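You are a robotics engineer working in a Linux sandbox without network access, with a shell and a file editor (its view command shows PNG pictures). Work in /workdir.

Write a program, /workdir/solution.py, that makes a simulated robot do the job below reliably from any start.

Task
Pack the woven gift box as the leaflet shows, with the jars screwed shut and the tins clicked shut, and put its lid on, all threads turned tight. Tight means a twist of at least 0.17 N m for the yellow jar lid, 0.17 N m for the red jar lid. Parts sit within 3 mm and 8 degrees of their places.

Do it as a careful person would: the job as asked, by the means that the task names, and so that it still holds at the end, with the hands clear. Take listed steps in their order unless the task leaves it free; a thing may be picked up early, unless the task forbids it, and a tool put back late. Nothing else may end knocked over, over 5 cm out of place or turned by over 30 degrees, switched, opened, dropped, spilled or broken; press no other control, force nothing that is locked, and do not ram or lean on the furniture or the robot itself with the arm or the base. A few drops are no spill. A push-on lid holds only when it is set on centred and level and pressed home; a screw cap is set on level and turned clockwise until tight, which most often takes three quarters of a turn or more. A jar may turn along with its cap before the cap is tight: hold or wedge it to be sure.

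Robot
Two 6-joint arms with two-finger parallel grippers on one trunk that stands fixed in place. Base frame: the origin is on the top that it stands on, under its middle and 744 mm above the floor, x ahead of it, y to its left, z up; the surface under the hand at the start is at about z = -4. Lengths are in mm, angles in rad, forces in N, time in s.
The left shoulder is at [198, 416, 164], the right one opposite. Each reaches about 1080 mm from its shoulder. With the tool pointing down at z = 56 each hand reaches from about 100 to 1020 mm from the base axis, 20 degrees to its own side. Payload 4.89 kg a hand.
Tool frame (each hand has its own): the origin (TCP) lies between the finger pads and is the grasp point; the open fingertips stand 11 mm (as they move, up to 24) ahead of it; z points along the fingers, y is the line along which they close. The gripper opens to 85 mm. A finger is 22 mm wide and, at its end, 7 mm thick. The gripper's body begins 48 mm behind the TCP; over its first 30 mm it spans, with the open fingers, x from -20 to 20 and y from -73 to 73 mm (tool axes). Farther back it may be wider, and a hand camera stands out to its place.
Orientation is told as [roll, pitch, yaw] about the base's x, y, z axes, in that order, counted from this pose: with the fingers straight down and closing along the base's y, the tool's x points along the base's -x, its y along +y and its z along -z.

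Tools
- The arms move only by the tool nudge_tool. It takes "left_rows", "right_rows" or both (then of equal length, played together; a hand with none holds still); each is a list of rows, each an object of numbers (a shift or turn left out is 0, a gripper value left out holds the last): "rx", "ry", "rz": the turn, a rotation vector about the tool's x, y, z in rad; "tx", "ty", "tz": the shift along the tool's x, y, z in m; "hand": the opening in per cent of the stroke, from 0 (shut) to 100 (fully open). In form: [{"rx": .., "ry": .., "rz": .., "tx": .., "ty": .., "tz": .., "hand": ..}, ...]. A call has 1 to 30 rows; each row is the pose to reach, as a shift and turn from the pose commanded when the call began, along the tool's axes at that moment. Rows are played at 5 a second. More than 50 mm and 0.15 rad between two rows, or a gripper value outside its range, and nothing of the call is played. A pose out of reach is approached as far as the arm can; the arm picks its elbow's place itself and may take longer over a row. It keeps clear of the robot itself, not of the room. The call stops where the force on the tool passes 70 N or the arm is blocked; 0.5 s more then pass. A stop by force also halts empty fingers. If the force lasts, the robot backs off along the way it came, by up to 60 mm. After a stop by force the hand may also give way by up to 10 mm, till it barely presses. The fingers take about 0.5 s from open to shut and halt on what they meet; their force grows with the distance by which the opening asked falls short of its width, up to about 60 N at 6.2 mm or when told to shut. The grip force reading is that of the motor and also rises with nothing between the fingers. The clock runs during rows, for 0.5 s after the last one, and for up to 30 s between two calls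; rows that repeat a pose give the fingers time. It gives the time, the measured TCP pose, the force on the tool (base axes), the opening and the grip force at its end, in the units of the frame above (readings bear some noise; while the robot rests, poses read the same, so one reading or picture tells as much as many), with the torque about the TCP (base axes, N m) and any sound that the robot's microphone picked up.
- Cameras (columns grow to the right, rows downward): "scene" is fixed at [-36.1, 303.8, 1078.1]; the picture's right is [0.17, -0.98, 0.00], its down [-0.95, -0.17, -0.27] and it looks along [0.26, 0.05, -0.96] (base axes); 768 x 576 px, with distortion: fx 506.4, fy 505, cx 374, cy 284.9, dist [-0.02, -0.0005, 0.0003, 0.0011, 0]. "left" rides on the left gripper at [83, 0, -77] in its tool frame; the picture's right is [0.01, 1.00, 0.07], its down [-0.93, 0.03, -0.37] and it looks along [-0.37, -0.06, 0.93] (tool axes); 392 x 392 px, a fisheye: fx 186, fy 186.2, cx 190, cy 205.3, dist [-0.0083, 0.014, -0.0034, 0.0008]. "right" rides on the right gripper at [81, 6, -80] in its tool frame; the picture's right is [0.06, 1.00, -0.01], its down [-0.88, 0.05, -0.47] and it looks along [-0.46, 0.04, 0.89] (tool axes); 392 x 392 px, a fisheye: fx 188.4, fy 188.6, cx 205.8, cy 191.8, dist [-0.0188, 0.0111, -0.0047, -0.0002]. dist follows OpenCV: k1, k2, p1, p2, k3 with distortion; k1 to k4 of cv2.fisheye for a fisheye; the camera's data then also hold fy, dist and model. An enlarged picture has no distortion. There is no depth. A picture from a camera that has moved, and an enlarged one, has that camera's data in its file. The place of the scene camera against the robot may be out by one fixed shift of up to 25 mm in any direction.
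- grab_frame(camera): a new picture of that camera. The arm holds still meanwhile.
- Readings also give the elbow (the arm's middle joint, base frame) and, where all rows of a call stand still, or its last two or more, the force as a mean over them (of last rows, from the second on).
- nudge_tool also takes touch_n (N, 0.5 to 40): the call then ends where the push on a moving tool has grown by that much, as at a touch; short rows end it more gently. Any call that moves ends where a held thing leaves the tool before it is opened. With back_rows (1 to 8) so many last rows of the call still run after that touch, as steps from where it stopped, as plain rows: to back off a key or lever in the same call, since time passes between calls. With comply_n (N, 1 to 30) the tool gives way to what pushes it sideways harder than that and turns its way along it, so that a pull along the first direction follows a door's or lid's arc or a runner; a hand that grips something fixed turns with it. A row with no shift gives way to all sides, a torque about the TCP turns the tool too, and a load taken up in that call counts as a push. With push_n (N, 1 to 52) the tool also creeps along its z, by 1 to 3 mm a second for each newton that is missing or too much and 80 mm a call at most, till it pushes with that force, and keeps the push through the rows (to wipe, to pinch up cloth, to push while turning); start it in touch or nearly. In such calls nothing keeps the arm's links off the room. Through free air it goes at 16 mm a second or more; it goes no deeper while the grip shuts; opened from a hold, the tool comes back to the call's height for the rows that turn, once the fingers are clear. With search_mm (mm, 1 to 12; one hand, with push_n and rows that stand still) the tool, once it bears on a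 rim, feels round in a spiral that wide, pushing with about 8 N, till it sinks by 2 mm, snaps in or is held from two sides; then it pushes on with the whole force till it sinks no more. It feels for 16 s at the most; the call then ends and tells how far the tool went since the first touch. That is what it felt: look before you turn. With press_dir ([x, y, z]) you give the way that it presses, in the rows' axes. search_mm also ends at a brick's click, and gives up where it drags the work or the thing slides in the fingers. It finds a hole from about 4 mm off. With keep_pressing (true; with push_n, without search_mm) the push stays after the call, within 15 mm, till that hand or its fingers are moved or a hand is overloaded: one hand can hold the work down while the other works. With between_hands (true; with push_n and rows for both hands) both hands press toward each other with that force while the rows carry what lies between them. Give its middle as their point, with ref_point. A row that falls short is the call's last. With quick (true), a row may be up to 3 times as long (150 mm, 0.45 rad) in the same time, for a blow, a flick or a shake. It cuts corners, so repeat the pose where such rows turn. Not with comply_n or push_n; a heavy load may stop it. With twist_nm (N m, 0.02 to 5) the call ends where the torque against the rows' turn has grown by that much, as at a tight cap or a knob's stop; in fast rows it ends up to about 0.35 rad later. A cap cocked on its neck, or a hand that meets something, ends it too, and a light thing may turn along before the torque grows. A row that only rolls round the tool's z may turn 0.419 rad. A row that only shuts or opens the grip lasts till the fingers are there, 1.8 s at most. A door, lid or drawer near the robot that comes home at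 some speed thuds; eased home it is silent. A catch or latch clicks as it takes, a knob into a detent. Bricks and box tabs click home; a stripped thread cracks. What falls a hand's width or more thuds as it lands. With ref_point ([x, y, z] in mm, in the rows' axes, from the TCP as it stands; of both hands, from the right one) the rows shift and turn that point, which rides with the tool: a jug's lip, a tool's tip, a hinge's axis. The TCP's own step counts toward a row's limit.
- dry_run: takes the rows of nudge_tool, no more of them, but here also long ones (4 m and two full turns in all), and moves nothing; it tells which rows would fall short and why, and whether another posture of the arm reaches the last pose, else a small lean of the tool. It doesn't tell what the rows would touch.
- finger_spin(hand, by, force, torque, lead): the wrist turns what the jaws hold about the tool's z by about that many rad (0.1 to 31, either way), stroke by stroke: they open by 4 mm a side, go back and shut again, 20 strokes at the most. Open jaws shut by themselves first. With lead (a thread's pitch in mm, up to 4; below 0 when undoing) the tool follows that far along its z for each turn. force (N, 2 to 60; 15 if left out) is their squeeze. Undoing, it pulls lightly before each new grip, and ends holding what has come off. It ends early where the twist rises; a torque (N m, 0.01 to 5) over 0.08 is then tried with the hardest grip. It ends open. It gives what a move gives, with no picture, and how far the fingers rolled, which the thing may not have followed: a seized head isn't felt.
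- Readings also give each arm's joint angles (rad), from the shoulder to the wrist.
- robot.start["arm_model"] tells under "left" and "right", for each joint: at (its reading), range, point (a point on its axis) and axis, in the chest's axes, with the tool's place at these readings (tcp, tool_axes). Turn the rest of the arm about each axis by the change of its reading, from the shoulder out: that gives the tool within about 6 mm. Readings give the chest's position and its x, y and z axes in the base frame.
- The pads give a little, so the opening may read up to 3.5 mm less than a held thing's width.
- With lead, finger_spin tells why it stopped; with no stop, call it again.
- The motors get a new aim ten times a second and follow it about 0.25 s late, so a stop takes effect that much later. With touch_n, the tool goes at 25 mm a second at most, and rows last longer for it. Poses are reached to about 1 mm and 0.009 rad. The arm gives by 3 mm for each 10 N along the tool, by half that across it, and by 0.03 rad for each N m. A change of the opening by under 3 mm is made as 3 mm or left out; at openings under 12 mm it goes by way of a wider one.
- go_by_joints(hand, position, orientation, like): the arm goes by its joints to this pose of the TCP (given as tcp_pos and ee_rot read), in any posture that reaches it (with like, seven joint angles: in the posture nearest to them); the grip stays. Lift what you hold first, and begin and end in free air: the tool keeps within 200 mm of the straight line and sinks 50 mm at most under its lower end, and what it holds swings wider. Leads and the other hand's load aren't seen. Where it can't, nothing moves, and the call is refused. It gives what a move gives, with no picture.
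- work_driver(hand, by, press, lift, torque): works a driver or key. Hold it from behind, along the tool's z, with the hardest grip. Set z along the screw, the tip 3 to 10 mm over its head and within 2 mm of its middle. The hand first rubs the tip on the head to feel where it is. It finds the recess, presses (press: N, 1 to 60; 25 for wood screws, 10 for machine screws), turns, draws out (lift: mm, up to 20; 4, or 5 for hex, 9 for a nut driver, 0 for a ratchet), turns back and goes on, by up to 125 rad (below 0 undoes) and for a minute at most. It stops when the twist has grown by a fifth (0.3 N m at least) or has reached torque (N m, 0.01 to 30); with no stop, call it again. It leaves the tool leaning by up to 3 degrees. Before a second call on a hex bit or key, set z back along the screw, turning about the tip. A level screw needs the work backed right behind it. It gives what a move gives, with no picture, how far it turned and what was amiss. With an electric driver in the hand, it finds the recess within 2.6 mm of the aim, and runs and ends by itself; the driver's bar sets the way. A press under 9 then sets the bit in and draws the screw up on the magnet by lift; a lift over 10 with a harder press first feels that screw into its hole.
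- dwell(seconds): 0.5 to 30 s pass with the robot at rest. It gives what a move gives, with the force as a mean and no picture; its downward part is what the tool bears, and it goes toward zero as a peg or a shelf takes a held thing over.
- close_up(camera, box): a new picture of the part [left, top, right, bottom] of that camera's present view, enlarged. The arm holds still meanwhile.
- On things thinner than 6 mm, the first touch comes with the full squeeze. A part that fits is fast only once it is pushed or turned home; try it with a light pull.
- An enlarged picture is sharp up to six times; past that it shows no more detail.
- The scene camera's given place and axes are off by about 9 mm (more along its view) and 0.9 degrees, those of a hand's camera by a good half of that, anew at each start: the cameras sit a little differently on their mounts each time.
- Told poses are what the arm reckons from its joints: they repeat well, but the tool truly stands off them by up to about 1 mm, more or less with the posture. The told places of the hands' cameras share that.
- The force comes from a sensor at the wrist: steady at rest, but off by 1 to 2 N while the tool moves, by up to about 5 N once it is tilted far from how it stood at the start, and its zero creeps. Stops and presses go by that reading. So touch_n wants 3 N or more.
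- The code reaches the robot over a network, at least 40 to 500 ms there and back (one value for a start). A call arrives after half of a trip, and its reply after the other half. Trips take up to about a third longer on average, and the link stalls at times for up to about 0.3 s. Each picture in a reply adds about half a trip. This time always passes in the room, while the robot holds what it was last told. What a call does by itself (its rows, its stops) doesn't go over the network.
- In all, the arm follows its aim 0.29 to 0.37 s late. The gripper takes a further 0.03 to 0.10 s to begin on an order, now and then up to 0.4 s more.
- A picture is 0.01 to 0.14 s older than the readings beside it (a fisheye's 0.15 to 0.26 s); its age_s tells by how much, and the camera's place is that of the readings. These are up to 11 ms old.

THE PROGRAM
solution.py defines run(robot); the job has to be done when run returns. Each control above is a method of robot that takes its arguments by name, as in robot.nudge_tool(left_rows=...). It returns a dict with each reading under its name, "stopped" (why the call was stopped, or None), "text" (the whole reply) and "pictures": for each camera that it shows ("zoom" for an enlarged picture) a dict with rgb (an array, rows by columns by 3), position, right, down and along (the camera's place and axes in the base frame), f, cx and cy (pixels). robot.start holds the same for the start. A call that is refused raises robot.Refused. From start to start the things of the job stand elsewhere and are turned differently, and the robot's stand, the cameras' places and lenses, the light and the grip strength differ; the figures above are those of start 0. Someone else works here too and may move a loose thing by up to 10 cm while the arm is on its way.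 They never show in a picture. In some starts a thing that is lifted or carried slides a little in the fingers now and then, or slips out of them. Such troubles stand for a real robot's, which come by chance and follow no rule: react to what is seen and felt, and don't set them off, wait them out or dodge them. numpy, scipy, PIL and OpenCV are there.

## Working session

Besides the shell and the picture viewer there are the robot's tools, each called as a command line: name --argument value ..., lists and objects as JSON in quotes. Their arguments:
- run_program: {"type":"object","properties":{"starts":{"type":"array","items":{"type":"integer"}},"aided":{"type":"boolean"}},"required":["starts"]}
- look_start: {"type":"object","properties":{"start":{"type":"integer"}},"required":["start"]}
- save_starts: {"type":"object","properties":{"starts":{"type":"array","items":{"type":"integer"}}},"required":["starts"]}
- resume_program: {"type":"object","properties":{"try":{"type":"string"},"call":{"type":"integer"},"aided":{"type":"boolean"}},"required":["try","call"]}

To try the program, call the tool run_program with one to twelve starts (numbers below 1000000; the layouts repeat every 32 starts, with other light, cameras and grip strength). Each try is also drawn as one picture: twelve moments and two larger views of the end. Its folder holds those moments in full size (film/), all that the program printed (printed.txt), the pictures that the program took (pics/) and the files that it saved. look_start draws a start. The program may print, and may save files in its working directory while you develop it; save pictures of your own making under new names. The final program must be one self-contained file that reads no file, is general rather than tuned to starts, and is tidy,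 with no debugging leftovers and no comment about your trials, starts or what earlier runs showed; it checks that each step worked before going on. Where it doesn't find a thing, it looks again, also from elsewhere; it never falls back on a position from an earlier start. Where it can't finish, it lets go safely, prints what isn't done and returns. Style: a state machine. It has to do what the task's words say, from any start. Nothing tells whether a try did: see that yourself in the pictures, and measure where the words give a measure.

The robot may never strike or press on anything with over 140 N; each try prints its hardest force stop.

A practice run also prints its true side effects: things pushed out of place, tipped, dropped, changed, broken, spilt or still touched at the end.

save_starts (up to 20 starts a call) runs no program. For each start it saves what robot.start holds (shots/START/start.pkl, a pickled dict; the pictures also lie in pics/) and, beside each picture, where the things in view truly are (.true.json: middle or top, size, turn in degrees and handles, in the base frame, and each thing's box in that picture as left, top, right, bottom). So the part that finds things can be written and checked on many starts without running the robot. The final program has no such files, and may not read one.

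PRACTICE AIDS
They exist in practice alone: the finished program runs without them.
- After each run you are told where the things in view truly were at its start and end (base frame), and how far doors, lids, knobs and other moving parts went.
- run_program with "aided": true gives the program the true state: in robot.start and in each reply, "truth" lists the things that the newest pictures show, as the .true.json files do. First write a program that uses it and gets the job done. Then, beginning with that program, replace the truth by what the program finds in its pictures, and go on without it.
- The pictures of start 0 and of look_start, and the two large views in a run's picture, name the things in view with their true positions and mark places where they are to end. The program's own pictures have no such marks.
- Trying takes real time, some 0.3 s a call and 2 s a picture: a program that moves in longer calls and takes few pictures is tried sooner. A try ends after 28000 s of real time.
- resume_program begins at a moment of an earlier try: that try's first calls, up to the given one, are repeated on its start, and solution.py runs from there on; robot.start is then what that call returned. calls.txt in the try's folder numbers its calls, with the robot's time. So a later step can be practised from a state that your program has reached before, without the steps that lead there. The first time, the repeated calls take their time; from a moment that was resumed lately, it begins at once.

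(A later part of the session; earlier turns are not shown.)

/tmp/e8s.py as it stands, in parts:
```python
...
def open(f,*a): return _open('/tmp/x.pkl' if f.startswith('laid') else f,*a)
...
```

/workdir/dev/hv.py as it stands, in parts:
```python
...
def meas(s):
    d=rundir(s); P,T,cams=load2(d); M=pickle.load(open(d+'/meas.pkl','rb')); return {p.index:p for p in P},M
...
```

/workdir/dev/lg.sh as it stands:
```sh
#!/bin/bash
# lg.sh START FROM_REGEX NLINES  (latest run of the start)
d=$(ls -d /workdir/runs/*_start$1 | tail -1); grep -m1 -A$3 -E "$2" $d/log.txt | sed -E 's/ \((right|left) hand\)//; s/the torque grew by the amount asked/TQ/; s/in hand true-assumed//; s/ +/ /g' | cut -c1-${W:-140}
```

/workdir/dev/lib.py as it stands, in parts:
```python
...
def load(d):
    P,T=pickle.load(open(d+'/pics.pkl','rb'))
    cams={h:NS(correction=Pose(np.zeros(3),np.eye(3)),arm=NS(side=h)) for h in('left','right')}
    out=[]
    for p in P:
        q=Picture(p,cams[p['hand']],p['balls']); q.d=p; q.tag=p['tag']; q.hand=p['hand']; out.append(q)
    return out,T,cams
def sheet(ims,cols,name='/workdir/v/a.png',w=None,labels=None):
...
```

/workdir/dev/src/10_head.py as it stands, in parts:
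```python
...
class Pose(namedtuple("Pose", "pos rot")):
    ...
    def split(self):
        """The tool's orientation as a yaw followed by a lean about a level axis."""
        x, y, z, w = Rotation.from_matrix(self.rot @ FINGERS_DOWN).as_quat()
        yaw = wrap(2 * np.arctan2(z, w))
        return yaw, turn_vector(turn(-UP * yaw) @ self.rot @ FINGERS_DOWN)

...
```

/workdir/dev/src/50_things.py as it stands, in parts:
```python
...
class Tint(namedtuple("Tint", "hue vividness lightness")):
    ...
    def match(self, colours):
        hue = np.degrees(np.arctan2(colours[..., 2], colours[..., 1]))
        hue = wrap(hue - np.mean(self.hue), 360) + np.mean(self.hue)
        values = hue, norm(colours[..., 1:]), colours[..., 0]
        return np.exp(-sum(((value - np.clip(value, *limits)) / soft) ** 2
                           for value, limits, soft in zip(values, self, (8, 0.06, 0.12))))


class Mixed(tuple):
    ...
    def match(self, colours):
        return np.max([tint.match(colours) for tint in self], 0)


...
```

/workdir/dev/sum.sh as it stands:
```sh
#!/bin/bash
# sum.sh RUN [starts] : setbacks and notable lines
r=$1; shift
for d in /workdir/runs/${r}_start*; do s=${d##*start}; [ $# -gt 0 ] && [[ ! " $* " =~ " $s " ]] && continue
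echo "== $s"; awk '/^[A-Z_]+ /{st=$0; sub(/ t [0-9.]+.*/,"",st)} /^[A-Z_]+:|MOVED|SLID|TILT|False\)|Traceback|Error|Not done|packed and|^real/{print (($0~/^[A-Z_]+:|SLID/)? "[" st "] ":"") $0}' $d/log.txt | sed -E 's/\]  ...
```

run_program --starts '[57,90,27,93,30,63,192,66]' --aided true

```text
start 57: the program ran to its end; ended at 1433 s after 742 calls; force stops 0; side effects: none; picture: runs/027_start57/film.png
truly, at the start (base frame, mm): woven gift box middle [215.0, 17.0, 24.0], turned 128.0 degrees; woven lid middle [458.0, -206.0, 41.0], turned -90.0 degrees; long divider middle [483.0, 103.0, 25.0], turned -83.0 degrees; short divider middle [417.0, 94.0, 25.0], turned 97.0 degrees; short divider middle [450.0, 98.0, 25.0], turned 97.0 degrees; yellow turmeric jar middle [319.0, 221.0, 35.0], turned 32.0 degrees; red ginger jar middle [100.0, -119.0, 35.0], turned 92.0 degrees; green fingerroot tin middle [241.0, -141.0, 35.0], turned -74.0 degrees; blue galangal tin middle [349.0, 286.0, 35.0], turned 7.0 degrees; purple tea carton middle [75.0, 229.0, 36.0], turned 70.0 degrees; white tea carton middle [450.0, 249.0, 36.0], turned -152.0 degrees; yellow jar lid middle [308.0, 437.0, 6.0], turned 10.0 degrees; red jar lid middle [145.0, 223.0, 6.0], turned 4.0 degrees; green tin lid middle [504.0, 416.0, 6.0], turned 109.0 degrees; blue tin lid middle [198.0, 344.0, 6.0], turned -35.0 degrees; slotted holder middle [450.0, 98.0, 8.0], turned -83.0 degrees
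truly, at the end (base frame, mm): woven gift box middle [215.0, 18.0, 24.0], turned 127.0 degrees; woven lid middle [216.0, 18.0, 74.0], turned -53.0 degrees; long divider middle [215.0, 18.0, 25.0], turned -53.0 degrees; short divider middle [233.0, -4.0, 25.0], turned -142.0 degrees; short divider middle [198.0, 41.0, 25.0], turned -143.0 degrees; yellow turmeric jar middle [159.0, 47.0, 40.0], turned 32.0 degrees; red ginger jar middle [228.0, -42.0, 40.0], turned 42.0 degrees; green fingerroot tin middle [204.0, 80.0, 40.0], turned 24.0 degrees; blue galangal tin middle [273.0, -10.0, 40.0], turned -151.0 degrees; purple tea carton middle [193.0, 2.0, 41.0], turned -53.0 degrees; white tea carton middle [238.0, 36.0, 41.0], turned -143.0 degrees; yellow jar lid middle [159.0, 47.0, 71.0], turned -128.0 degrees; red jar lid middle [228.0, -42.0, 71.0], turned -28.0 degrees; blue tin lid middle [273.0, -10.0, 71.0], turned 62.0 degrees; hopper middle [550.0, -448.0, 21.0], turned -104.0 degrees; brass collar middle [506.0, -359.0, 8.0], turned -107.0 degrees
truly, parts that move: yellow key slides from 0 (shut) to 2 (open) mm: -0 at the start, -0 to -0 on the way, -0 at the end

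start 90: the program ran to its end; ended at 1403 s after 721 calls; force stops 0; side effects: none; picture: runs/027_start90/film.png
truly, at the start (base frame, mm): woven gift box middle [361.0, 114.0, 16.0], turned 84.0 degrees; woven lid middle [409.0, -214.0, 33.0], turned -76.0 degrees; long divider middle [539.0, 68.0, 12.0], turned 90.0 degrees; short divider middle [456.0, 80.0, 17.0], turned 88.0 degrees; short divider middle [489.0, 79.0, 17.0], turned 88.0 degrees; yellow turmeric jar middle [300.0, -288.0, 27.0], turned -40.0 degrees; red ginger jar middle [292.0, -13.0, 27.0], turned -41.0 degrees; green fingerroot tin middle [351.0, 268.0, 27.0], turned -24.0 degrees; blue galangal tin middle [293.0, 269.0, 27.0], turned 99.0 degrees; purple tea carton middle [344.0, 344.0, 28.0], turned -50.0 degrees; white tea carton middle [449.0, 299.0, 28.0], turned 29.0 degrees; yellow jar lid middle [233.0, 172.0, -1.0], turned -3.0 degrees; red jar lid middle [404.0, 417.0, -1.0], turned 161.0 degrees; green tin lid middle [291.0, 374.0, -1.0], turned -139.0 degrees; blue tin lid middle [188.0, 374.0, -1.0], turned 142.0 degrees; leaflet middle [648.0, 75.0, 129.0], turned -92.0 degrees
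truly, at the end (base frame, mm): woven gift box middle [362.0, 114.0, 16.0], turned 84.0 degrees; woven lid middle [362.0, 114.0, 66.0], turned 84.0 degrees; long divider middle [362.0, 114.0, 17.0], turned 84.0 degrees; short divider middle [359.0, 86.0, 17.0], turned 174.0 degrees; short divider middle [365.0, 142.0, 17.0], turned -6.0 degrees; yellow turmeric jar middle [339.0, 173.0, 32.0], turned -37.0 degrees; red ginger jar middle [327.0, 62.0, 32.0], turned -41.0 degrees; green fingerroot tin middle [395.0, 168.0, 32.0], turned 0.0 degrees; purple tea carton middle [333.0, 117.0, 33.0], turned 84.0 degrees; white tea carton middle [389.0, 111.0, 33.0], turned -6.0 degrees; yellow jar lid middle [339.0, 173.0, 63.0], turned 50.0 degrees; red jar lid middle [327.0, 62.0, 63.0], turned -75.0 degrees; green tin lid middle [395.0, 168.0, 64.0], turned -85.0 degrees; hopper middle [479.0, -493.0, 13.0], turned -93.0 degrees; brass collar middle [403.0, -388.0, 2.0], turned -146.0 degrees; cone burr middle [337.0, -405.0, 9.0], turned -74.0 degrees

start 27: the program ran to its end; ended at 1716 s after 822 calls; force stops 0; side effects: none; picture: runs/027_start27/film.png
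truly, at the start (base frame, mm): woven gift box middle [176.0, 92.0, 26.0], turned -173.0 degrees; woven lid middle [425.0, -169.0, 45.0], turned -94.0 degrees; long divider middle [477.0, 129.0, 27.0], turned 82.0 degrees; short divider middle [405.0, 140.0, 27.0], turned 82.0 degrees; short divider middle [441.0, 135.0, 27.0], turned 82.0 degrees; yellow turmeric jar middle [346.0, 389.0, 38.0], turned 154.0 degrees; red ginger jar middle [119.0, -115.0, 38.0], turned -148.0 degrees; green fingerroot tin middle [447.0, 508.0, 38.0], turned 0.0 degrees; blue galangal tin middle [214.0, 309.0, 38.0], turned 85.0 degrees; white tea carton middle [251.0, -179.0, 40.0], turned 36.0 degrees; purple tea carton middle [321.0, 173.0, 40.0], turned -100.0 degrees; yellow jar lid middle [355.0, 308.0, 8.0], turned -96.0 degrees; red jar lid middle [299.0, 516.0, 8.0], turned 74.0 degrees; green tin lid middle [158.0, 493.0, 8.0], turned 26.0 degrees; blue tin lid middle [111.0, 272.0, 8.0], turned 141.0 degrees; leaflet middle [611.0, 122.0, 122.0], turned -89.0 degrees
truly, at the end (base frame, mm): woven gift box middle [173.0, 91.0, 26.0], turned -173.0 degrees; woven lid middle [173.0, 92.0, 81.0], turned 6.0 degrees; long divider middle [174.0, 91.0, 27.0], turned -173.0 degrees; short divider middle [143.0, 88.0, 27.0], turned -83.0 degrees; short divider middle [204.0, 95.0, 27.0], turned 96.0 degrees; yellow turmeric jar middle [231.0, 128.0, 44.0], turned 141.0 degrees; red ginger jar middle [109.0, 114.0, 44.0], turned 152.0 degrees; green fingerroot tin middle [237.0, 69.0, 44.0], turned 21.0 degrees; blue galangal tin middle [116.0, 54.0, 44.0], turned -161.0 degrees; white tea carton middle [170.0, 122.0, 45.0], turned 7.0 degrees; purple tea carton middle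 [177.0, 61.0, 45.0], turned -83.0 degrees; yellow jar lid middle [231.0, 128.0, 78.0], turned 35.0 degrees; red jar lid middle [109.0, 114.0, 78.0], turned 145.0 degrees; green tin lid middle [237.0, 69.0, 78.0], turned -17.0 degrees; blue tin lid middle [116.0, 54.0, 78.0], turned 141.0 degrees; hopper middle [472.0, -472.0, 22.0], turned -105.0 degrees

start 93: the program ran to its end; ended at 1188 s after 551 calls; force stops 0; side effects: none; picture: runs/027_start93/film.png
truly, at the start (base frame, mm): woven gift box middle [259.0, 68.0, 16.0], turned -89.0 degrees; woven lid middle [371.0, -151.0, 33.0], turned -92.0 degrees; long divider middle [440.0, 69.0, 17.0], turned 92.0 degrees; short divider middle [371.0, 67.0, 17.0], turned 92.0 degrees; short divider middle [405.0, 68.0, 17.0], turned 92.0 degrees; yellow turmeric jar middle [136.0, -192.0, 27.0], turned -16.0 degrees; red ginger jar middle [292.0, 247.0, 27.0], turned -91.0 degrees; green fingerroot tin middle [165.0, 228.0, 27.0], turned 68.0 degrees; blue galangal tin middle [273.0, 395.0, 27.0], turned -44.0 degrees; white tea carton middle [239.0, -92.0, 29.0], turned 47.0 degrees; purple tea carton middle [121.0, 5.0, 29.0], turned -173.0 degrees; yellow jar lid middle [458.0, 355.0, -2.0], turned 144.0 degrees; red jar lid middle [364.0, 165.0, -2.0], turned -172.0 degrees; green tin lid middle [127.0, 124.0, -2.0], turned -23.0 degrees; blue tin lid middle [-41.0, 315.0, -2.0], turned -177.0 degrees; leaflet middle [567.0, 69.0, 126.0], turned -87.0 degrees
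truly, at the end (base frame, mm): woven gift box middle [257.0, 67.0, 16.0], turned -90.0 degrees; woven lid middle [371.0, -151.0, 33.0], turned -92.0 degrees; long divider middle [258.0, 67.0, 17.0], turned 90.0 degrees; short divider middle [258.0, 38.0, 17.0], turned -179.0 degrees; short divider middle [257.0, 95.0, 17.0], turned -180.0 degrees; yellow turmeric jar middle [228.0, 123.0, 32.0], turned -29.0 degrees; red ginger jar middle [230.0, 8.0, 32.0], turned -73.0 degrees; green fingerroot tin middle [287.0, 126.0, 32.0], turned 98.0 degrees; blue galangal tin middle [287.0, 8.0, 32.0], turned 16.0 degrees; white tea carton middle [239.0, -92.0, 29.0], turned 47.0 degrees; purple tea carton middle [121.0, 5.0, 29.0], turned -173.0 degrees; yellow jar lid middle [228.0, 123.0, 65.0], turned -41.0 degrees; red jar lid middle [230.0, 8.0, 65.0], turned -126.0 degrees; green tin lid middle [287.0, 126.0, 64.0], turned -23.0 degrees; blue tin lid middle [-41.0, 315.0, -2.0], turned -177.0 degrees; hopper middle [432.0, -525.0, 10.0], turned -101.0 degrees

start 30: the program ran to its end; ended at 1781 s after 726 calls; force stops 0; side effects: none; picture: runs/027_start30/film.png
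truly, at the start (base frame, mm): woven gift box middle [313.0, 83.0, 21.0], turned -85.0 degrees; woven lid middle [459.0, -139.0, 39.0], turned -88.0 degrees; long divider middle [502.0, 82.0, 22.0], turned 100.0 degrees; short divider middle [431.0, 69.0, 22.0], turned 100.0 degrees; short divider middle [466.0, 76.0, 22.0], turned 100.0 degrees; yellow turmeric jar middle [254.0, 319.0, 33.0], turned -79.0 degrees; red ginger jar middle [415.0, 260.0, 33.0], turned -99.0 degrees; green fingerroot tin middle [470.0, 365.0, 33.0], turned 100.0 degrees; blue galangal tin middle [263.0, -77.0, 33.0], turned 166.0 degrees; white tea carton middle [417.0, -295.0, 34.0], turned 120.0 degrees; purple tea carton middle [195.0, 20.0, 34.0], turned -89.0 degrees; yellow jar lid middle [147.0, 177.0, 2.0], turned -95.0 degrees; red jar lid middle [256.0, 234.0, 2.0], turned 62.0 degrees; green tin lid middle [238.0, 393.0, 2.0], turned -11.0 degrees; blue tin lid middle [352.0, 356.0, 2.0], turned 120.0 degrees; leaflet middle [636.0, 100.0, 132.0], turned -84.0 degrees
truly, at the end (base frame, mm): woven gift box middle [314.0, 82.0, 21.0], turned -86.0 degrees; woven lid middle [314.0, 82.0, 75.0], turned -86.0 degrees; long divider middle [314.0, 82.0, 22.0], turned 94.0 degrees; short divider middle [316.0, 52.0, 22.0], turned -176.0 degrees; short divider middle [311.0, 112.0, 22.0], turned -176.0 degrees; yellow turmeric jar middle [279.0, 140.0, 38.0], turned -92.0 degrees; red ginger jar middle [289.0, 19.0, 38.0], turned -92.0 degrees; green fingerroot tin middle [341.0, 145.0, 38.0], turned 45.0 degrees; blue galangal tin middle [349.0, 23.0, 38.0], turned -163.0 degrees; white tea carton middle [284.0, 80.0, 40.0], turned 94.0 degrees; purple tea carton middle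 [344.0, 84.0, 40.0], turned 4.0 degrees; yellow jar lid middle [279.0, 140.0, 72.0], turned 28.0 degrees; red jar lid middle [289.0, 19.0, 72.0], turned 169.0 degrees; green tin lid middle [341.0, 145.0, 72.0], turned 27.0 degrees; blue tin lid middle [349.0, 23.0, 72.0], turned 49.0 degrees; powder box middle [342.0, -526.0, 13.0], turned -77.0 degrees
truly, parts that move: yellow key slides from 0 (shut) to 2 (open) mm: -0 at the start, -0 to -0 on the way, -0 at the end

start 63: the program ran to its end; ended at 1717 s after 826 calls; force stops 0; side effects: none; picture: runs/027_start63/film.png
truly, at the start (base frame, mm): woven gift box middle [261.0, 28.0, 20.0], turned -87.0 degrees; woven lid middle [337.0, -155.0, 36.0], turned 7.0 degrees; long divider middle [419.0, 154.0, 21.0], turned 108.0 degrees; short divider middle [333.0, 120.0, 16.0], turned 111.0 degrees; short divider middle [388.0, 144.0, 21.0], turned 108.0 degrees; yellow turmeric jar middle [295.0, 381.0, 30.0], turned 48.0 degrees; red ginger jar middle [451.0, 337.0, 30.0], turned 123.0 degrees; green fingerroot tin middle [201.0, -134.0, 30.0], turned -45.0 degrees; blue galangal tin middle [285.0, 263.0, 30.0], turned 3.0 degrees; white tea carton middle [268.0, 183.0, 32.0], turned 53.0 degrees; purple tea carton middle [132.0, 77.0, 32.0], turned -23.0 degrees; yellow jar lid middle [101.0, 303.0, 3.0], turned -119.0 degrees; red jar lid middle [179.0, 226.0, 3.0], turned 78.0 degrees; green tin lid middle [305.0, 438.0, 3.0], turned -59.0 degrees; blue tin lid middle [211.0, 398.0, 3.0], turned -3.0 degrees; leaflet middle [567.0, 73.0, 132.0], turned -86.0 degrees
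truly, at the end (base frame, mm): woven gift box middle [262.0, 30.0, 20.0], turned -87.0 degrees; woven lid middle [262.0, 29.0, 69.0], turned 93.0 degrees; long divider middle [262.0, 30.0, 21.0], turned 92.0 degrees; short divider middle [261.0, 57.0, 21.0], turned -177.0 degrees; short divider middle [263.0, 2.0, 21.0], turned -177.0 degrees; yellow turmeric jar middle [233.0, 83.0, 35.0], turned 25.0 degrees; red ginger jar middle [238.0, -26.0, 35.0], turned -157.0 degrees; green fingerroot tin middle [287.0, 86.0, 35.0], turned -59.0 degrees; blue galangal tin middle [293.0, -25.0, 35.0], turned 117.0 degrees; white tea carton middle [235.0, 27.0, 37.0], turned 2.0 degrees; purple tea carton middle [290.0, 31.0, 37.0], turned 2.0 degrees; yellow jar lid middle [233.0, 83.0, 66.0], turned 58.0 degrees; red jar lid middle [238.0, -26.0, 66.0], turned 87.0 degrees; green tin lid middle [287.0, 86.0, 66.0], turned 4.0 degrees; blue tin lid middle [293.0, -25.0, 67.0], turned 119.0 degrees; hopper middle [459.0, -487.0, 17.0], turned -101.0 degrees
truly, parts that move: yellow key slides from 0 (shut) to 2 (open) mm: -0 at the start, -0 to -0 on the way, -0 at the end

start 192: the program ran to its end; ended at 1757 s after 829 calls; force stops 0; side effects: none; picture: runs/027_start192/film.png
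truly, at the start (base frame, mm): woven gift box middle [352.0, 468.0, 22.0], turned -94.0 degrees; woven lid middle [409.0, 223.0, 40.0], turned -113.0 degrees; long divider middle [532.0, 500.0, 23.0], turned 97.0 degrees; short divider middle [446.0, 476.0, 18.0], turned 94.0 degrees; short divider middle [497.0, 496.0, 23.0], turned 97.0 degrees; yellow turmeric jar middle [551.0, 818.0, 33.0], turned -80.0 degrees; red ginger jar middle [205.0, 407.0, 33.0], turned -174.0 degrees; green fingerroot tin middle [157.0, 753.0, 33.0], turned 148.0 degrees; blue galangal tin middle [149.0, 588.0, 33.0], turned 19.0 degrees; purple tea carton middle [100.0, 210.0, 35.0], turned 96.0 degrees; white tea carton middle [238.0, 136.0, 35.0], turned 104.0 degrees; red jar lid middle [233.0, 615.0, 4.0], turned 148.0 degrees; green tin lid middle [474.0, 683.0, 4.0], turned -93.0 degrees; blue tin lid middle [400.0, 703.0, 4.0], turned 153.0 degrees; rhizome middle [226.0, 1008.0, 8.0], turned 79.0 degrees; rhizome middle [181.0, 1105.0, 7.0], turned -116.0 degrees
truly, at the end (base frame, mm): woven gift box middle [351.0, 471.0, 22.0], turned -95.0 degrees; woven lid middle [409.0, 223.0, 40.0], turned -113.0 degrees; purple tea carton middle [159.0, 188.0, 17.0], turned -67.0 degrees; white tea carton middle [238.0, 136.0, 35.0], turned 104.0 degrees; leaflet middle [604.0, -293.0, 134.0], turned -94.0 degrees

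start 66: the program ran to its end; ended at 1495 s after 698 calls; force stops 0; side effects: none; picture: runs/027_start66/film.png
truly, at the start (base frame, mm): woven gift box middle [327.0, -1.0, 14.0], turned -100.0 degrees; woven lid middle [383.0, -301.0, 30.0], turned 64.0 degrees; long divider middle [484.0, -45.0, 15.0], turned 90.0 degrees; short divider middle [420.0, -45.0, 15.0], turned 90.0 degrees; short divider middle [452.0, -45.0, 15.0], turned 90.0 degrees; yellow turmeric jar middle [62.0, 86.0, 24.0], turned 78.0 degrees; red ginger jar middle [205.0, -121.0, 24.0], turned 45.0 degrees; green fingerroot tin middle [149.0, -29.0, 24.0], turned 5.0 degrees; blue galangal tin middle [242.0, -233.0, 24.0], turned 179.0 degrees; purple tea carton middle [234.0, 141.0, 26.0], turned 74.0 degrees; white tea carton middle [203.0, 280.0, 26.0], turned 83.0 degrees; yellow jar lid middle [363.0, 193.0, -2.0], turned -113.0 degrees; red jar lid middle [292.0, 148.0, -2.0], turned -177.0 degrees; green tin lid middle [291.0, 232.0, -2.0], turned 158.0 degrees; blue tin lid middle [403.0, 388.0, -2.0], turned -83.0 degrees; leaflet middle [615.0, -26.0, 114.0], turned -96.0 degrees
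truly, at the end (base frame, mm): woven gift box middle [325.0, -3.0, 14.0], turned -101.0 degrees; woven lid middle [325.0, -4.0, 62.0], turned 79.0 degrees; long divider middle [326.0, -3.0, 15.0], turned 79.0 degrees; short divider middle [331.0, 23.0, 15.0], turned 169.0 degrees; short divider middle [321.0, -30.0, 15.0], turned -11.0 degrees; yellow turmeric jar middle [309.0, 55.0, 29.0], turned 102.0 degrees; red ginger jar middle [289.0, -52.0, 29.0], turned 21.0 degrees; green fingerroot tin middle [362.0, 44.0, 29.0], turned 160.0 degrees; blue galangal tin middle [342.0, -62.0, 29.0], turned 149.0 degrees; purple tea carton middle [298.0, 2.0, 31.0], turned 79.0 degrees; white tea carton middle [351.0, -9.0, 31.0], turned -11.0 degrees; yellow jar lid middle [309.0, 55.0, 59.0], turned 48.0 degrees; red jar lid middle [289.0, -52.0, 59.0], turned 6.0 degrees; green tin lid middle [362.0, 44.0, 59.0], turned 57.0 degrees; blue tin lid middle [342.0, -62.0, 59.0], turned -170.0 degrees; brass collar middle [355.0, -434.0, 0.0], turned -65.0 degrees
truly, parts that move: yellow key slides from 0 (shut) to 2 (open) mm: -0 at the start, -0 to -0 on the way, -0 at the end
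```

```bash
cd /workdir; W=170 dev/sum.sh 027 93 192
```

```text
== 192
  MOVED yellow turmeric jar [551.0, 818.0, 33.0] [542.0, 830.0, 19.0] 89
   m16 yellow jar [554.8 820.8 -12.4] d [2.6 2.4 0.0] sup 0.33 0.35 err [12.8 -9.2  6.1] TILT 89 
[GRASP yellow jar left # 190] the yellow jar is not where it was last seen
   find yellow jar [(0.64, 1)] [525.0 847.8  18.3] err [ 9.8 -8.4 -0.7] TILT 89
   m17 yellow jar [547.5 826.3  -4.4] d [ 22.4 -21.5 -22.7] sup 0.62 0.60 err [ 1.0  0.6 -0.5] TILT 89 tips 1
[GRASP yellow jar left # 204] the yellow jar is the other way up
   m18 yellow jar [547.3 826.1  -4.4] d [-22.7  21.5 -22.9] sup 0.57 0.51 err [ 0.8  0.4 -0.5] TILT 89 tips 1
  MOVED green fingerroot tin [157.0, 753.0, 33.0] [206.0, 769.0, 18.0] 90
   m31 green tin [167.1 762.7  -4.4] d [8.7 9.7 0.0] sup 0.06 0.07 err [-38.9  -6.3  15.0] TILT 90 
[GRASP green tin left # 303] the green tin is not where it was last seen
   find green tin [(0.3, 1), (0.12, 1)] [204.9 799.5  13.4] err [13.3 -4.1 -4.6] TILT 90
   m32 green tin [216.7 771.1  -8.4] d [ 11.9 -28.4 -21.8] sup 0.22 0.22 err [13.3 -3.6 -4.6] TILT 90 tips 1
[GRASP green tin left # 316] the green tin is not where it was last seen
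   find green tin [(0.57, 1), (0.18, 1), (0.13, 1)] [187.7 786.9  17.1] err [ 9.2 -7.6 -0.9] TILT 90
   m33 green tin [210.5 766.0  -4.4] d [ 22.8 -20.9 -21.4] sup 0.63 0.62 err [-0.1  1.3 -0.5] TILT 90 tips 1
[GRASP green tin left # 331] the green tin is the other way up
   m34 green tin [210.6 766.1  -4.4] d [-22.9  21.2 -21.8] sup 0.56 0.52 err [-0.0  1.3 -0.5] TILT 90 tips 1
[GRASP blue tin left # 376] the fingers met something at the blue tin
[GRASP blue tin left # 384] the left arm fell short of [148.0 588.0 118.0] (None)
   => [('green tin', [3.12, 0.45, 0.0], False)]
  MOVED purple tea carton [100.0, 210.0, 35.0] [90.0, 217.0, 17.0] 90
   m86 purple carton [ 92.3 209.9  -5.0] d [-8.1  0.2  0.0] sup 0.21 0.24 err [ 2.3 -7.1 17.0] TILT 90 
[GRASP purple carton left # 635] the purple carton is not where it was last seen
   find purple carton [(0.65, 1)] [126.6 231.2  14.6] err [ 0.6 -0.8 -2.4] TILT 90
   m87 purple carton [ 90.7 216.9  -4.4] d [-35.9 -14.3 -18.9] sup 0.96 0.94 err [ 0.7 -0.1 -0.6] TILT 90 tips 1
[GRASP purple carton left # 648] the fingers do not hold the purple carton
   m88 purple carton [ 91.1 215.1  -4.4] d [-35.6 -16.7 -20.8] sup 0.61 0.59 err [ 1.1 -1.9 -0.6] TILT 90 tips 1
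[GRASP purple carton left # 660] the fingers do not hold the purple carton
   m89 purple carton [ 91.8 217.0  -4.4] d [-35.4 -12.9 -20.8] sup 0.65 0.37 err [-0.2  1.0 -0.6] TILT 90 tips 1
[GRASP purple carton left # 671] the fingers do not hold the purple carton
   m90 purple carton [101.1 220.7  -4.4] d [-26.5 -11.8 -20.8] sup 0.10 0.03 err [-57.9  33.7  -0.6] TILT 90 tips 1
[GRASP purple carton left # 682] the purple carton is not where it was last seen
   find purple carton [(0.47, 1)] [194.1 203.3  14.5] err [-1.2  2.1 -2.5] TILT 90
   m91 purple carton [159.7 184.9  -4.4] d [-34.4 -18.4 -18.8] sup 0.63 0.49 err [ 0.7 -2.1 -0.6] TILT 90 tips 1
[GRASP purple carton left # 697] the fingers do not hold the purple carton
   m92 purple carton [158.7 187.3  -4.4] d [-37.1 -12.4 -20.8] sup 0.73 0.61 err [-0.3  1.3 -0.6] TILT 90 tips 1
[GRASP purple carton right # 708] the fingers do not hold the purple carton
   m93 purple carton [159.5 185.3  -4.4] d [-35.3 -16.6 -20.8] sup 0.61 0.61 err [ 0.5 -2.7 -0.6] TILT 90 tips 1
[GRASP purple carton left # 721] the fingers do not hold the purple carton
   m94 purple carton [159.7 186.8  -4.4] d [-35.8 -13.5 -20.8] sup 0.60 0.43 err [-0.3 -0.2 -0.6] TILT 90 tips 1
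[GRASP purple carton right # 734] the fingers do not hold the purple carton
   m95 purple carton [159.5 188.3  -4.4] d [-36.1 -13.9 -20.8] sup 0.64 0.60 err [-0.5  1.3 -0.6] TILT 90 tips 1
[GRASP purple carton left # 748] the fingers do not hold the purple carton
   m96 purple carton [158.9 190.6  -4.4] d [-36.7 -12.3 -20.8] sup 0.65 0.57 err [-1.1  1.6 -0.6] TILT 90 tips 1
[GRASP purple carton right # 760] the fingers do not hold the purple carton
   m97 purple carton [159.7 188.6  -4.4] d [-35.4 -16.7 -20.8] sup 0.63 0.51 err [ 0.7 -2.4 -0.6] TILT 90 tips 1
[GRASP purple carton left # 773] the fingers do not hold the purple carton
   m98 purple carton [159.2 191.3  -4.4] d [-36.7 -12.0 -20.8] sup 0.65 0.59 err [-0.8  1.3 -0.6] TILT 90 tips 1
[GRASP purple carton right # 786] the fingers do not hold the purple carton
   m99 purple carton [159.4 189.4  -4.4] d [-35.8 -16.7 -20.8] sup 0.67 0.57 err [ 0.4 -1.6 -0.6] TILT 90 tips 1
[GRASP purple carton right # 799] the fingers do not hold the purple carton
   m100 purple carton [159.7 188.3  -4.4] d [-35.5 -16.7 -20.8] sup 0.71 0.65 err [ 0.7 -1.7 -0.6] TILT 90 tips 1
[GRASP purple carton right # 811] the fingers do not hold the purple carton
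Not done: purple carton, white carton, woven lid.
real 1929 cpu 76 clock 1757.0
== 93
  MOVED red ginger jar [292.0, 247.0, 27.0] [303.0, 259.0, 12.0] 91
   m21 red jar [300.2 256.1 -12.0] d [8.4 9.8 0.0] sup 0.24 0.27 err [-2.8 -2.9 12.5] TILT 91 
[GRASP red jar right # 214] the red jar is not where it was last seen
   find red jar [(0.75, 1), (0.09, 0)] [271.8 276.8  11.2] err [ 0.4 -0.7 -0.8] TILT 91
   m22 red jar [299.3 262.9  -9.4] d [ 27.5 -13.8 -20.6] sup 0.58 0.52 err [1.5 0.8 0.9] TILT 91 tips 1
  MOVED green fingerroot tin [165.0, 228.0, 27.0] [218.0, 254.0, 12.0] 90
   m29 green tin [165.1 237.6 -11.0] d [-0.1  9.9  0.0] sup 0.07 0.09 err [-52.9 -16.4  13.6] TILT 90 
[GRASP green tin right # 292] the green tin is not where it was last seen
   find green tin [(0.7, 1)] [243.1 255.8  10.7] err [-11.3  -1.6  -1.3] TILT 90
   m30 green tin [212.7 254.1  -9.4] d [-30.4  -1.7 -20.1] sup 0.85 0.83 err [ 0.7  0.7 -0.1] TILT 90 tips 1
[GRASP green tin left # 307] the green tin is the other way up
   m31 green tin [212.7 253.6  -9.4] d [ 30.3   2.2 -21.3] sup 0.64 0.59 err [ 0.7  0.2 -0.1] TILT 90 tips 1
[GRASP blue lid left # 514] the left arm fell short of [-127.0  289.0  126.0] (the rows fell short)
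   ...x5
[GRASP blue lid right # 529] the left arm fell short of [414.0 650.0 330.0] (the rows fell short)
[GRASP blue lid left # 531] the left arm fell short of [115.0 233.0 176.0] (the rows fell short)
   ...x1
[GRASP blue lid right # 535] the left arm fell short of [414.0 650.0 330.0] (the rows fell short)
[GRASP blue lid left # 537] the left arm fell short of [-163.0  402.0  126.0] (the rows fell short)
   ...x1
[GRASP blue lid right # 541] the left arm fell short of [260.0 791.0 330.0] (the rows fell short)
   ...x1
[GRASP blue lid left # 545] the left arm fell short of [-21.0 261.0 104.0] (the rows fell short)
[FINISH blue lid left # 549] the left arm fell short of [481.0 452.0 330.0] (the rows fell short)
Not done: blue lid, purple carton, white carton, woven lid.
real 1521 cpu 105 clock 1187.7
```

```bash
cd /workdir && W=190 dev/lg.sh 93 "^GRASP blue lid" 34; grep -n -E "^ *5(1[4-9]|2[0-4])\b" runs/027_start93/calls.txt | cut -c1-260
```

```text
GRASP blue lid left # 514 t 1078.6 yaw -2.4 lean 0.8 [10, 18] True
GRASP: the left arm fell short of [-127.0 289.0 126.0] (the rows fell short)
GRASP blue lid left # 516 t 1085.6 yaw 0.8 lean 0.5 [10, 18] True
GRASP: the left arm fell short of [ 12.0 213.0 176.0] (the rows fell short)
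GRASP blue lid left # 518 t 1089.1 yaw 0.3 lean 0.8 [10, 18] True
GRASP: the left arm fell short of [-66.0 274.0 236.0] (the rows fell short)
GRASP blue lid left # 523 t 1103.8 yaw -2.9 lean 0.8 [10, 18] True
GRASP: the left arm fell short of [-128.0 367.0 236.0] (the rows fell short)
GRASP blue lid left # 525 t 1107.9 yaw -1.8 lean 0.8 [10, 18] True
GRASP: the left arm fell short of [-103.0 214.0 126.0] (the rows fell short)
GRASP blue lid left # 527 t 1112.5 yaw -0.3 lean 0.8 [10, 18] True
GRASP: the left arm fell short of [ 47.0 247.0 268.0] (the rows fell short)
GRASP blue lid right # 529 t 1117.1 yaw 1.3 lean 0.5 [10, 18] True
GRASP: the left arm fell short of [414.0 650.0 330.0] (the rows fell short)
GRASP blue lid left # 531 t 1122.9 yaw 0.8 lean 0.5 [10, 18] True
GRASP: the left arm fell short of [115.0 233.0 176.0] (the rows fell short)
GRASP blue lid left # 533 t 1128.5 yaw 0.3 lean 0.8 [10, 18] True
GRASP: the left arm fell short of [ 53.0 336.0 268.0] (the rows fell short)
GRASP blue lid right # 535 t 1134.5 yaw 1.3 lean 0.5 [10, 18] True
GRASP: the left arm fell short of [414.0 650.0 330.0] (the rows fell short)
GRASP blue lid left # 537 t 1139.9 yaw -2.4 lean 0.8 [10, 18] True
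GRASP: the left arm fell short of [-163.0 402.0 126.0] (the rows fell short)
GRASP blue lid left # 539 t 1145.9 yaw -2.9 lean 0.8 [10, 18] True
GRASP: the left arm fell short of [-97.0 344.0 104.0] (the rows fell short)
GRASP blue lid right # 541 t 1152.2 yaw 0.8 lean 0.3 [10, 18] True
GRASP: the left arm fell short of [260.0 791.0 330.0] (the rows fell short)
GRASP blue lid right # 543 t 1157.7 yaw 0.0 lean 0.3 [10, 18] True
GRASP: the left arm fell short of [260.0 791.0 330.0] (the rows fell short)
GRASP blue lid left # 545 t 1163.6 yaw -1.8 lean 0.8 [10, 18] True
GRASP: the left arm fell short of [-21.0 261.0 104.0] (the rows fell short)
FINISH blue lid left # 549 t 1177.5
FINISH: the left arm fell short of [481.0 452.0 330.0] (the rows fell short)
Not done: blue lid, purple carton, white carton, woven lid.
real 1521 cpu 105 clock 1187.7
514:514 1078.9 s close_up
515:515 1081.4 s nudge_tool
516:516 1085.6 s nudge_tool
517:517 1088.2 s nudge_tool
518:518 1089.1 s nudge_tool
519:519 1091.8 s nudge_tool
520:520 1096.6 s nudge_tool
521:521 1096.7 s close_up
522:522 1101.3 s nudge_tool
523:523 1103.8 s nudge_tool
524:524 1106.8 s nudge_tool
```

```bash
cd /workdir && W=150 dev/lg.sh 192 "^GRASP purple carton left # 648" 60 | grep -v "^ m[0-9]\|^GRASP:" | head -40; for s in 57 90 27 30 63 66; do echo == $s; grep -A7 -E "^GRASP .*carton .* lean (0.[3-9]|1)" runs/027_start$s/log.txt | grep -E "^GRASP|grip w" | cut -c1-110; done
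```

```text
GRASP purple carton left # 648 t 1314.8 yaw 0.4 lean 0.8 [48, 18] True
 # 657 row 3: the held thing left the tool [ 68.5 207.5 37.7] yaw 0.40 lean [650 270] F [0 1 1] T -0.12 w 38.9
 grip w 38.9/41.6 F 0 
GRASP purple carton left # 660 t 1339.2 yaw -2.7 lean 1.0 [48, 18] True
 grip w 39.2/41.6 F 0 
GRASP purple carton left # 671 t 1365.0 yaw 0.4 lean 0.8 [48, 18] True
 grip w 38.9/41.6 F 0 
GRASP purple carton left # 682 t 1391.6 yaw -2.7 lean 1.0 [48, 18] True
SEARCH purple carton left # 687 t 1402.3
 find purple carton [(0.47, 1)] [194.1 203.3 14.5] err [-1.2 2.1 -2.5] TILT 90
GRASP purple carton left # 697 t 1417.5 yaw 0.4 lean 0.8 [48, 18] True
 grip w 38.9/41.6 F 0 
GRASP purple carton right # 708 t 1444.5 yaw 0.4 lean 1.6 [48, 18] True
 grip w 39.2/41.6 F 0 
GRASP purple carton left # 721 t 1478.7 yaw -2.8 lean 1.0 [48, 18] True
 grip w 38.9/41.6 F 0 
GRASP purple carton right # 734 t 1511.8 yaw -2.8 lean 1.6 [48, 18] True
 grip w 39.2/41.6 F 0 
GRASP purple carton left # 748 t 1548.4 yaw 0.4 lean 0.8 [48, 18] True
 grip w 39.2/41.6 F 0 
GRASP purple carton right # 760 t 1580.0 yaw 0.4 lean 1.6 [48, 18] True
 grip w 39.2/41.6 F 0 
GRASP purple carton left # 773 t 1614.2 yaw -2.8 lean 1.0 [48, 18] True
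 grip w 39.2/41.6 F 0 
GRASP purple carton right # 786 t 1647.2 yaw 0.4 lean 1.2 [48, 18] True
 grip w 39.2/41.6 F 0 
GRASP purple carton right # 799 t 1682.1 yaw -2.8 lean 1.2 [48, 18] True
 grip w 39.2/41.6 F 0 
GRASP purple carton right # 811 t 1709.3 yaw -2.7 lean 1.2 [48, 18] True
 grip w 39.2/41.6 F 0 
FINISH purple carton right # 820 t 1726.2
PUT_ASIDE purple carton right # 820 t 1726.2
Not done: purple carton, white carton, woven lid.
== 57
GRASP purple carton left # 592 t 1159.0 yaw -1.9 lean 0.3 [48, 18] True
   grip w 39.4/39.6 F 6 
GRASP purple carton left # 606 t 1192.8 yaw -2.6 lean 0.0 [12, 18] False
GRASP white carton right # 660 t 1296.5 yaw -2.9 lean 0.8 [48, 18] True
   grip w 39.4/39.6 F 7 
GRASP white carton right # 675 t 1335.6 yaw 2.6 lean 0.0 [12, 18] False
== 90
GRASP purple carton right # 607 t 1204.6 yaw 1.3 lean 1.0 [48, 18] True
GRASP: the purple carton is the other way up
GRASP purple carton left # 613 t 1218.5 yaw 1.3 lean 0.8 [48, 18] True
   grip w 38.9/39.3 F 9 
GRASP purple carton left # 628 t 1256.3 yaw -0.5 lean 0.0 [12, 18] False
== 27
GRASP white carton left # 728 t 1532.1 yaw -1.3 lean 1.0 [48, 18] True
GRASP: the white carton is the other way up
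GRASP white carton right # 736 t 1553.6 yaw -1.3 lean 0.8 [48, 18] True
   grip w 42.4/43.0 F 12 
GRASP white carton right # 751 t 1594.3 yaw 2.6 lean 0.0 [12, 18] False
== 30
GRASP purple carton left # 620 t 1542.8 yaw 1.2 lean 1.0 [48, 18] True
   grip w 42.4/42.7 F 8 
GRASP purple carton left # 634 t 1585.6 yaw 0.5 lean 0.0 [12, 18] False
== 63
GRASP white carton left # 736 t 1540.9 yaw -2.9 lean 1.0 [48, 18] True
GRASP: the white carton is the other way up
GRASP white carton left # 743 t 1560.0 yaw 0.3 lean 0.8 [48, 18] True
   grip w 38.0/38.5 F 6 
GRASP white carton right # 757 t 1599.8 yaw -3.1 lean 0.0 [12, 18] False
== 66
GRASP purple carton left # 567 t 1230.7 yaw -2.5 lean 1.0 [48, 18] True
GRASP: the purple carton is the other way up
GRASP purple carton right # 572 t 1238.9 yaw 0.7 lean 0.8 [48, 18] True
   grip w 37.7/37.7 F 14 
GRASP purple carton left # 589 t 1285.4 yaw -1.6 lean 0.0 [12, 18] False
GRASP white carton left # 615 t 1338.0 yaw -0.1 lean 0.5 [48, 18] True
   grip w 37.7/37.7 F 12 
GRASP white carton left # 630 t 1378.9 yaw -1.0 lean 0.0 [12, 18] False
```

```bash
cd /workdir && W=170 dev/lg.sh 192 "^GRASP purple carton" 16; cat dev/hv.py; python3 - <<'EOF'
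import pickle
M=pickle.load(open('/workdir/runs/027_start192/meas.pkl','rb'))
for i,m in enumerate(M):
    if m['name']=='purple carton' and i<90: print(i,m['scale'],{k:v for k,v in m['truth'].items() if k in('size','centre','yaw','tilt','foot_top_z')})
EOF
```

```text
GRASP purple carton left # 635 t 1295.6 yaw 1.7 lean 0.0 [12, 18] False
 MOVED purple tea carton [100.0, 210.0, 35.0] [90.0, 217.0, 17.0] 90
 m86 purple carton [ 92.3 209.9 -5.0] d [-8.1 0.2 0.0] sup 0.21 0.24 err [ 2.3 -7.1 17.0] TILT 90 
GRASP: the purple carton is not where it was last seen
SEARCH purple carton left # 638 t 1300.4
 find purple carton [(0.65, 1)] [126.6 231.2 14.6] err [ 0.6 -0.8 -2.4] TILT 90
GRASP purple carton left # 648 t 1314.8 yaw 0.4 lean 0.8 [48, 18] True
 m87 purple carton [ 90.7 216.9 -4.4] d [-35.9 -14.3 -18.9] sup 0.96 0.94 err [ 0.7 -0.1 -0.6] TILT 90 tips 1
 # 657 row 3: the held thing left the tool [ 68.5 207.5 37.7] yaw 0.40 lean [650 270] F [0 1 1] T -0.12 w 38.9
 grip w 38.9/41.6 F 0 
GRASP: the fingers do not hold the purple carton
GRASP purple carton left # 660 t 1339.2 yaw -2.7 lean 1.0 [48, 18] True
 m88 purple carton [ 91.1 215.1 -4.4] d [-35.6 -16.7 -20.8] sup 0.61 0.59 err [ 1.1 -1.9 -0.6] TILT 90 tips 1
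 grip w 39.2/41.6 F 0 
GRASP: the fingers do not hold the purple carton
GRASP purple carton left # 671 t 1365.0 yaw 0.4 lean 0.8 [48, 18] True
 m89 purple carton [ 91.8 217.0 -4.4] d [-35.4 -12.9 -20.8] sup 0.65 0.37 err [-0.2 1.0 -0.6] TILT 90 tips 1
import sys; sys.path.insert(0,'/workdir/dev')
from lib import *
def meas(s):
    d=rundir(s); P,T,cams=load2(d); M=pickle.load(open(d+'/meas.pkl','rb')); return {p.index:p for p in P},M
if __name__=='__main__':
    ims=[];lab=[]
    for a in sys.argv[2:]:
        s,ks=a.split(':'); P,M=meas(int(s) if s.isdigit() else s)
        for k in ks.split(','):
            m=M[int(k)]
            for i in m['pics']:
                p=P[i]; ims.append(draw(p,globals()[m['shape']].edges.placed(Pose(*m['prior']),m['scale']))); lab.append(f"{s}:{k} {m['name']}")
    sheet(ims,int(sys.argv[1]),labels=lab)
85 1.040150489847308 {'centre': [100.0, 210.0, 35.0], 'size': [41.0, 41.0, 78.0], 'yaw': 96.0, 'tilt': 0, 'foot_top_z': [-4.0, 74.0]}
86 1.040150489847308 {'centre': [90.0, 217.0, 17.0], 'size': [41.0, 41.0, 78.0], 'yaw': -67.0, 'tilt': 90, 'foot_top_z': [-4.0, 38.0]}
87 1.040150489847308 {'centre': [90.0, 217.0, 17.0], 'size': [41.0, 41.0, 78.0], 'yaw': -67.0, 'tilt': 90, 'foot_top_z': [-4.0, 38.0]}
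88 1.040150489847308 {'centre': [90.0, 217.0, 17.0], 'size': [41.0, 41.0, 78.0], 'yaw': 113.0, 'tilt': 90, 'foot_top_z': [-4.0, 38.0]}
89 1.040150489847308 {'centre': [92.0, 216.0, 17.0], 'size': [41.0, 41.0, 78.0], 'yaw': 113.0, 'tilt': 90, 'foot_top_z': [-4.0, 38.0]}
```

```bash
cd /workdir && cat > /tmp/v.py <<'EOF'
import sys; sys.path.insert(0,'/workdir/dev')
from lib import *
P,M=meas(192)
ims=[P[i].rgb for k in (87,88,92) for i in M[k]['pics']]
sheet(ims,3,w=320)
EOF
python3 /tmp/v.py; cat runs/027_start192/printed.txt | head
```

```text
(no output)
```

View /workdir/v/a.png

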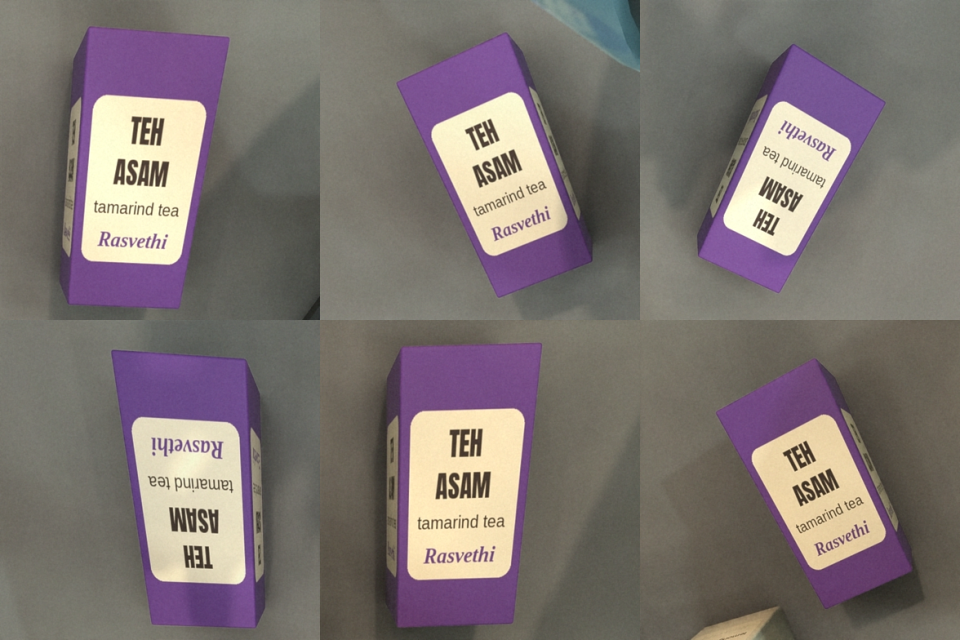

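```bash
cd /workdir && python3 - <<'EOF'
import glob,re
top=[];lean=[]
for f in sorted(glob.glob('runs/02[3-7]_*/log.txt')):
    cur=None
    for l in open(f):
        m=re.match(r'GRASP (\w+ carton) (\w+) .*lean ([\d.]+)',l)
        if m: cur=m
        elif re.match(r'[A-Z_]+ ',l): cur=None
        g=re.match(r'\s+grip w ([\d.]+)/([\d.]+) F (\d+)',l)
        if g and cur: (top if float(cur[3])<.1 else lean).append('%s%s:%+.1f/%s'%(f.split('start')[1].split('/')[0],cur[2][0],float(g[1])-float(g[2]),g[3]))
print(' '.join(top)); print(); print(' '.join(lean))
EOF
grep -B1 -A6 -m3 -E "^GRASP .*carton .* lean (0.[3-9]|1)" runs/026_start52/log.txt runs/026_start48/log.txt -h | grep -E "GRASP|grip w|#" | cut -c1-140 | head -24
```

```text
48l:+0.1/8 48l:-0.3/10 49r:-0.4/7 49l:-0.4/8 49l:-0.4/11 49l:-0.4/7 50r:-1.6/5 50r:-1.2/5 51l:-0.5/12 51l:-0.5/12 52r:-1.5/6 55l:-0.6/11 55l:-0.1/8 56l:-0.6/11 56l:-0.6/12 27r:-0.2/8 27r:-0.2/8 30l:-0.3/6 30l:-0.3/5 57l:-0.2/5 57r:-0.2/5 63r:-0.9/6 63r:-0.5/5 66l:+0.0/12 66l:+0.0/10 90l:-0.1/6 90l:-0.1/5

48l:-2.7/0 48l:-0.3/10 51r:-0.5/12 52l:-1.1/5 52l:-1.8/0 52r:-2.6/0 52l:-2.9/0 52r:-2.9/0 52l:-2.9/0 52r:-2.9/0 52l:-2.9/0 52r:-2.9/0 52l:-2.9/0 52r:-2.9/0 52l:-2.9/0 52r:-2.9/0 55l:-0.1/6 192l:-2.7/0 192l:-2.4/0 192l:-2.7/0 192l:-2.7/0 192r:-2.4/0 192l:-2.7/0 192r:-2.4/0 192l:-2.4/0 192r:-2.4/0 192l:-2.4/0 192r:-2.4/0 192r:-2.4/0 192r:-2.4/0 27r:-0.6/12 30l:-0.3/8 57l:-0.2/6 57r:-0.2/7 63l:-0.5/6 66r:+0.0/14 66l:+0.0/12 90l:-0.4/9
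GRASP purple carton left # 692 t 1697.4 yaw 3.1 lean 1.6 [48, 18] True
   grip w 37.1/38.2 F 5 
PUT_ASIDE purple carton left # 703 t 1732.7
    # 707 touch_n=4 row 13 (left hand): touch  [351.1  90.5  23.3] yaw 0.52 lean [-2 -1] F [0 0 1] T 0.03 w 36.7
GRASP purple carton left # 709 t 1754.7 yaw 0.5 lean 0.8 [48, 18] True
    # 718  row 3 (left hand): the held thing left the tool crack [381.1 108.1  19.7] yaw 0.51 lean [-611 -344] F [ 2 -3  2] T -0.33 w 36.4
   grip w 36.4/38.2 F 0 
GRASP: the fingers do not hold the purple carton
GRASP purple carton right # 721 t 1782.7 yaw 0.5 lean 0.8 [48, 18] True
   grip w 35.6/38.2 F 0 
GRASP: the fingers do not hold the purple carton
GRASP purple carton left # 734 t 1816.3 yaw -2.6 lean 0.8 [48, 18] True
   grip w 35.3/38.2 F 0 
GRASP purple carton right # 628 t 1246.8 yaw -1.5 lean 1.0 [48, 18] True
GRASP: the purple carton is the other way up
GRASP purple carton left # 635 t 1262.8 yaw -1.5 lean 0.8 [48, 18] True
   grip w 34.8/37.5 F 0 
GRASP: the fingers do not hold the purple carton
GRASP purple carton left # 647 t 1290.0 yaw 1.7 lean 0.8 [48, 18] True
GRASP: the purple carton is not where it was last seen
SEARCH purple carton left # 652 t 1300.6
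GRASP purple carton right # 662 t 1313.5 yaw -1.5 lean 1.0 [48, 18] True
```

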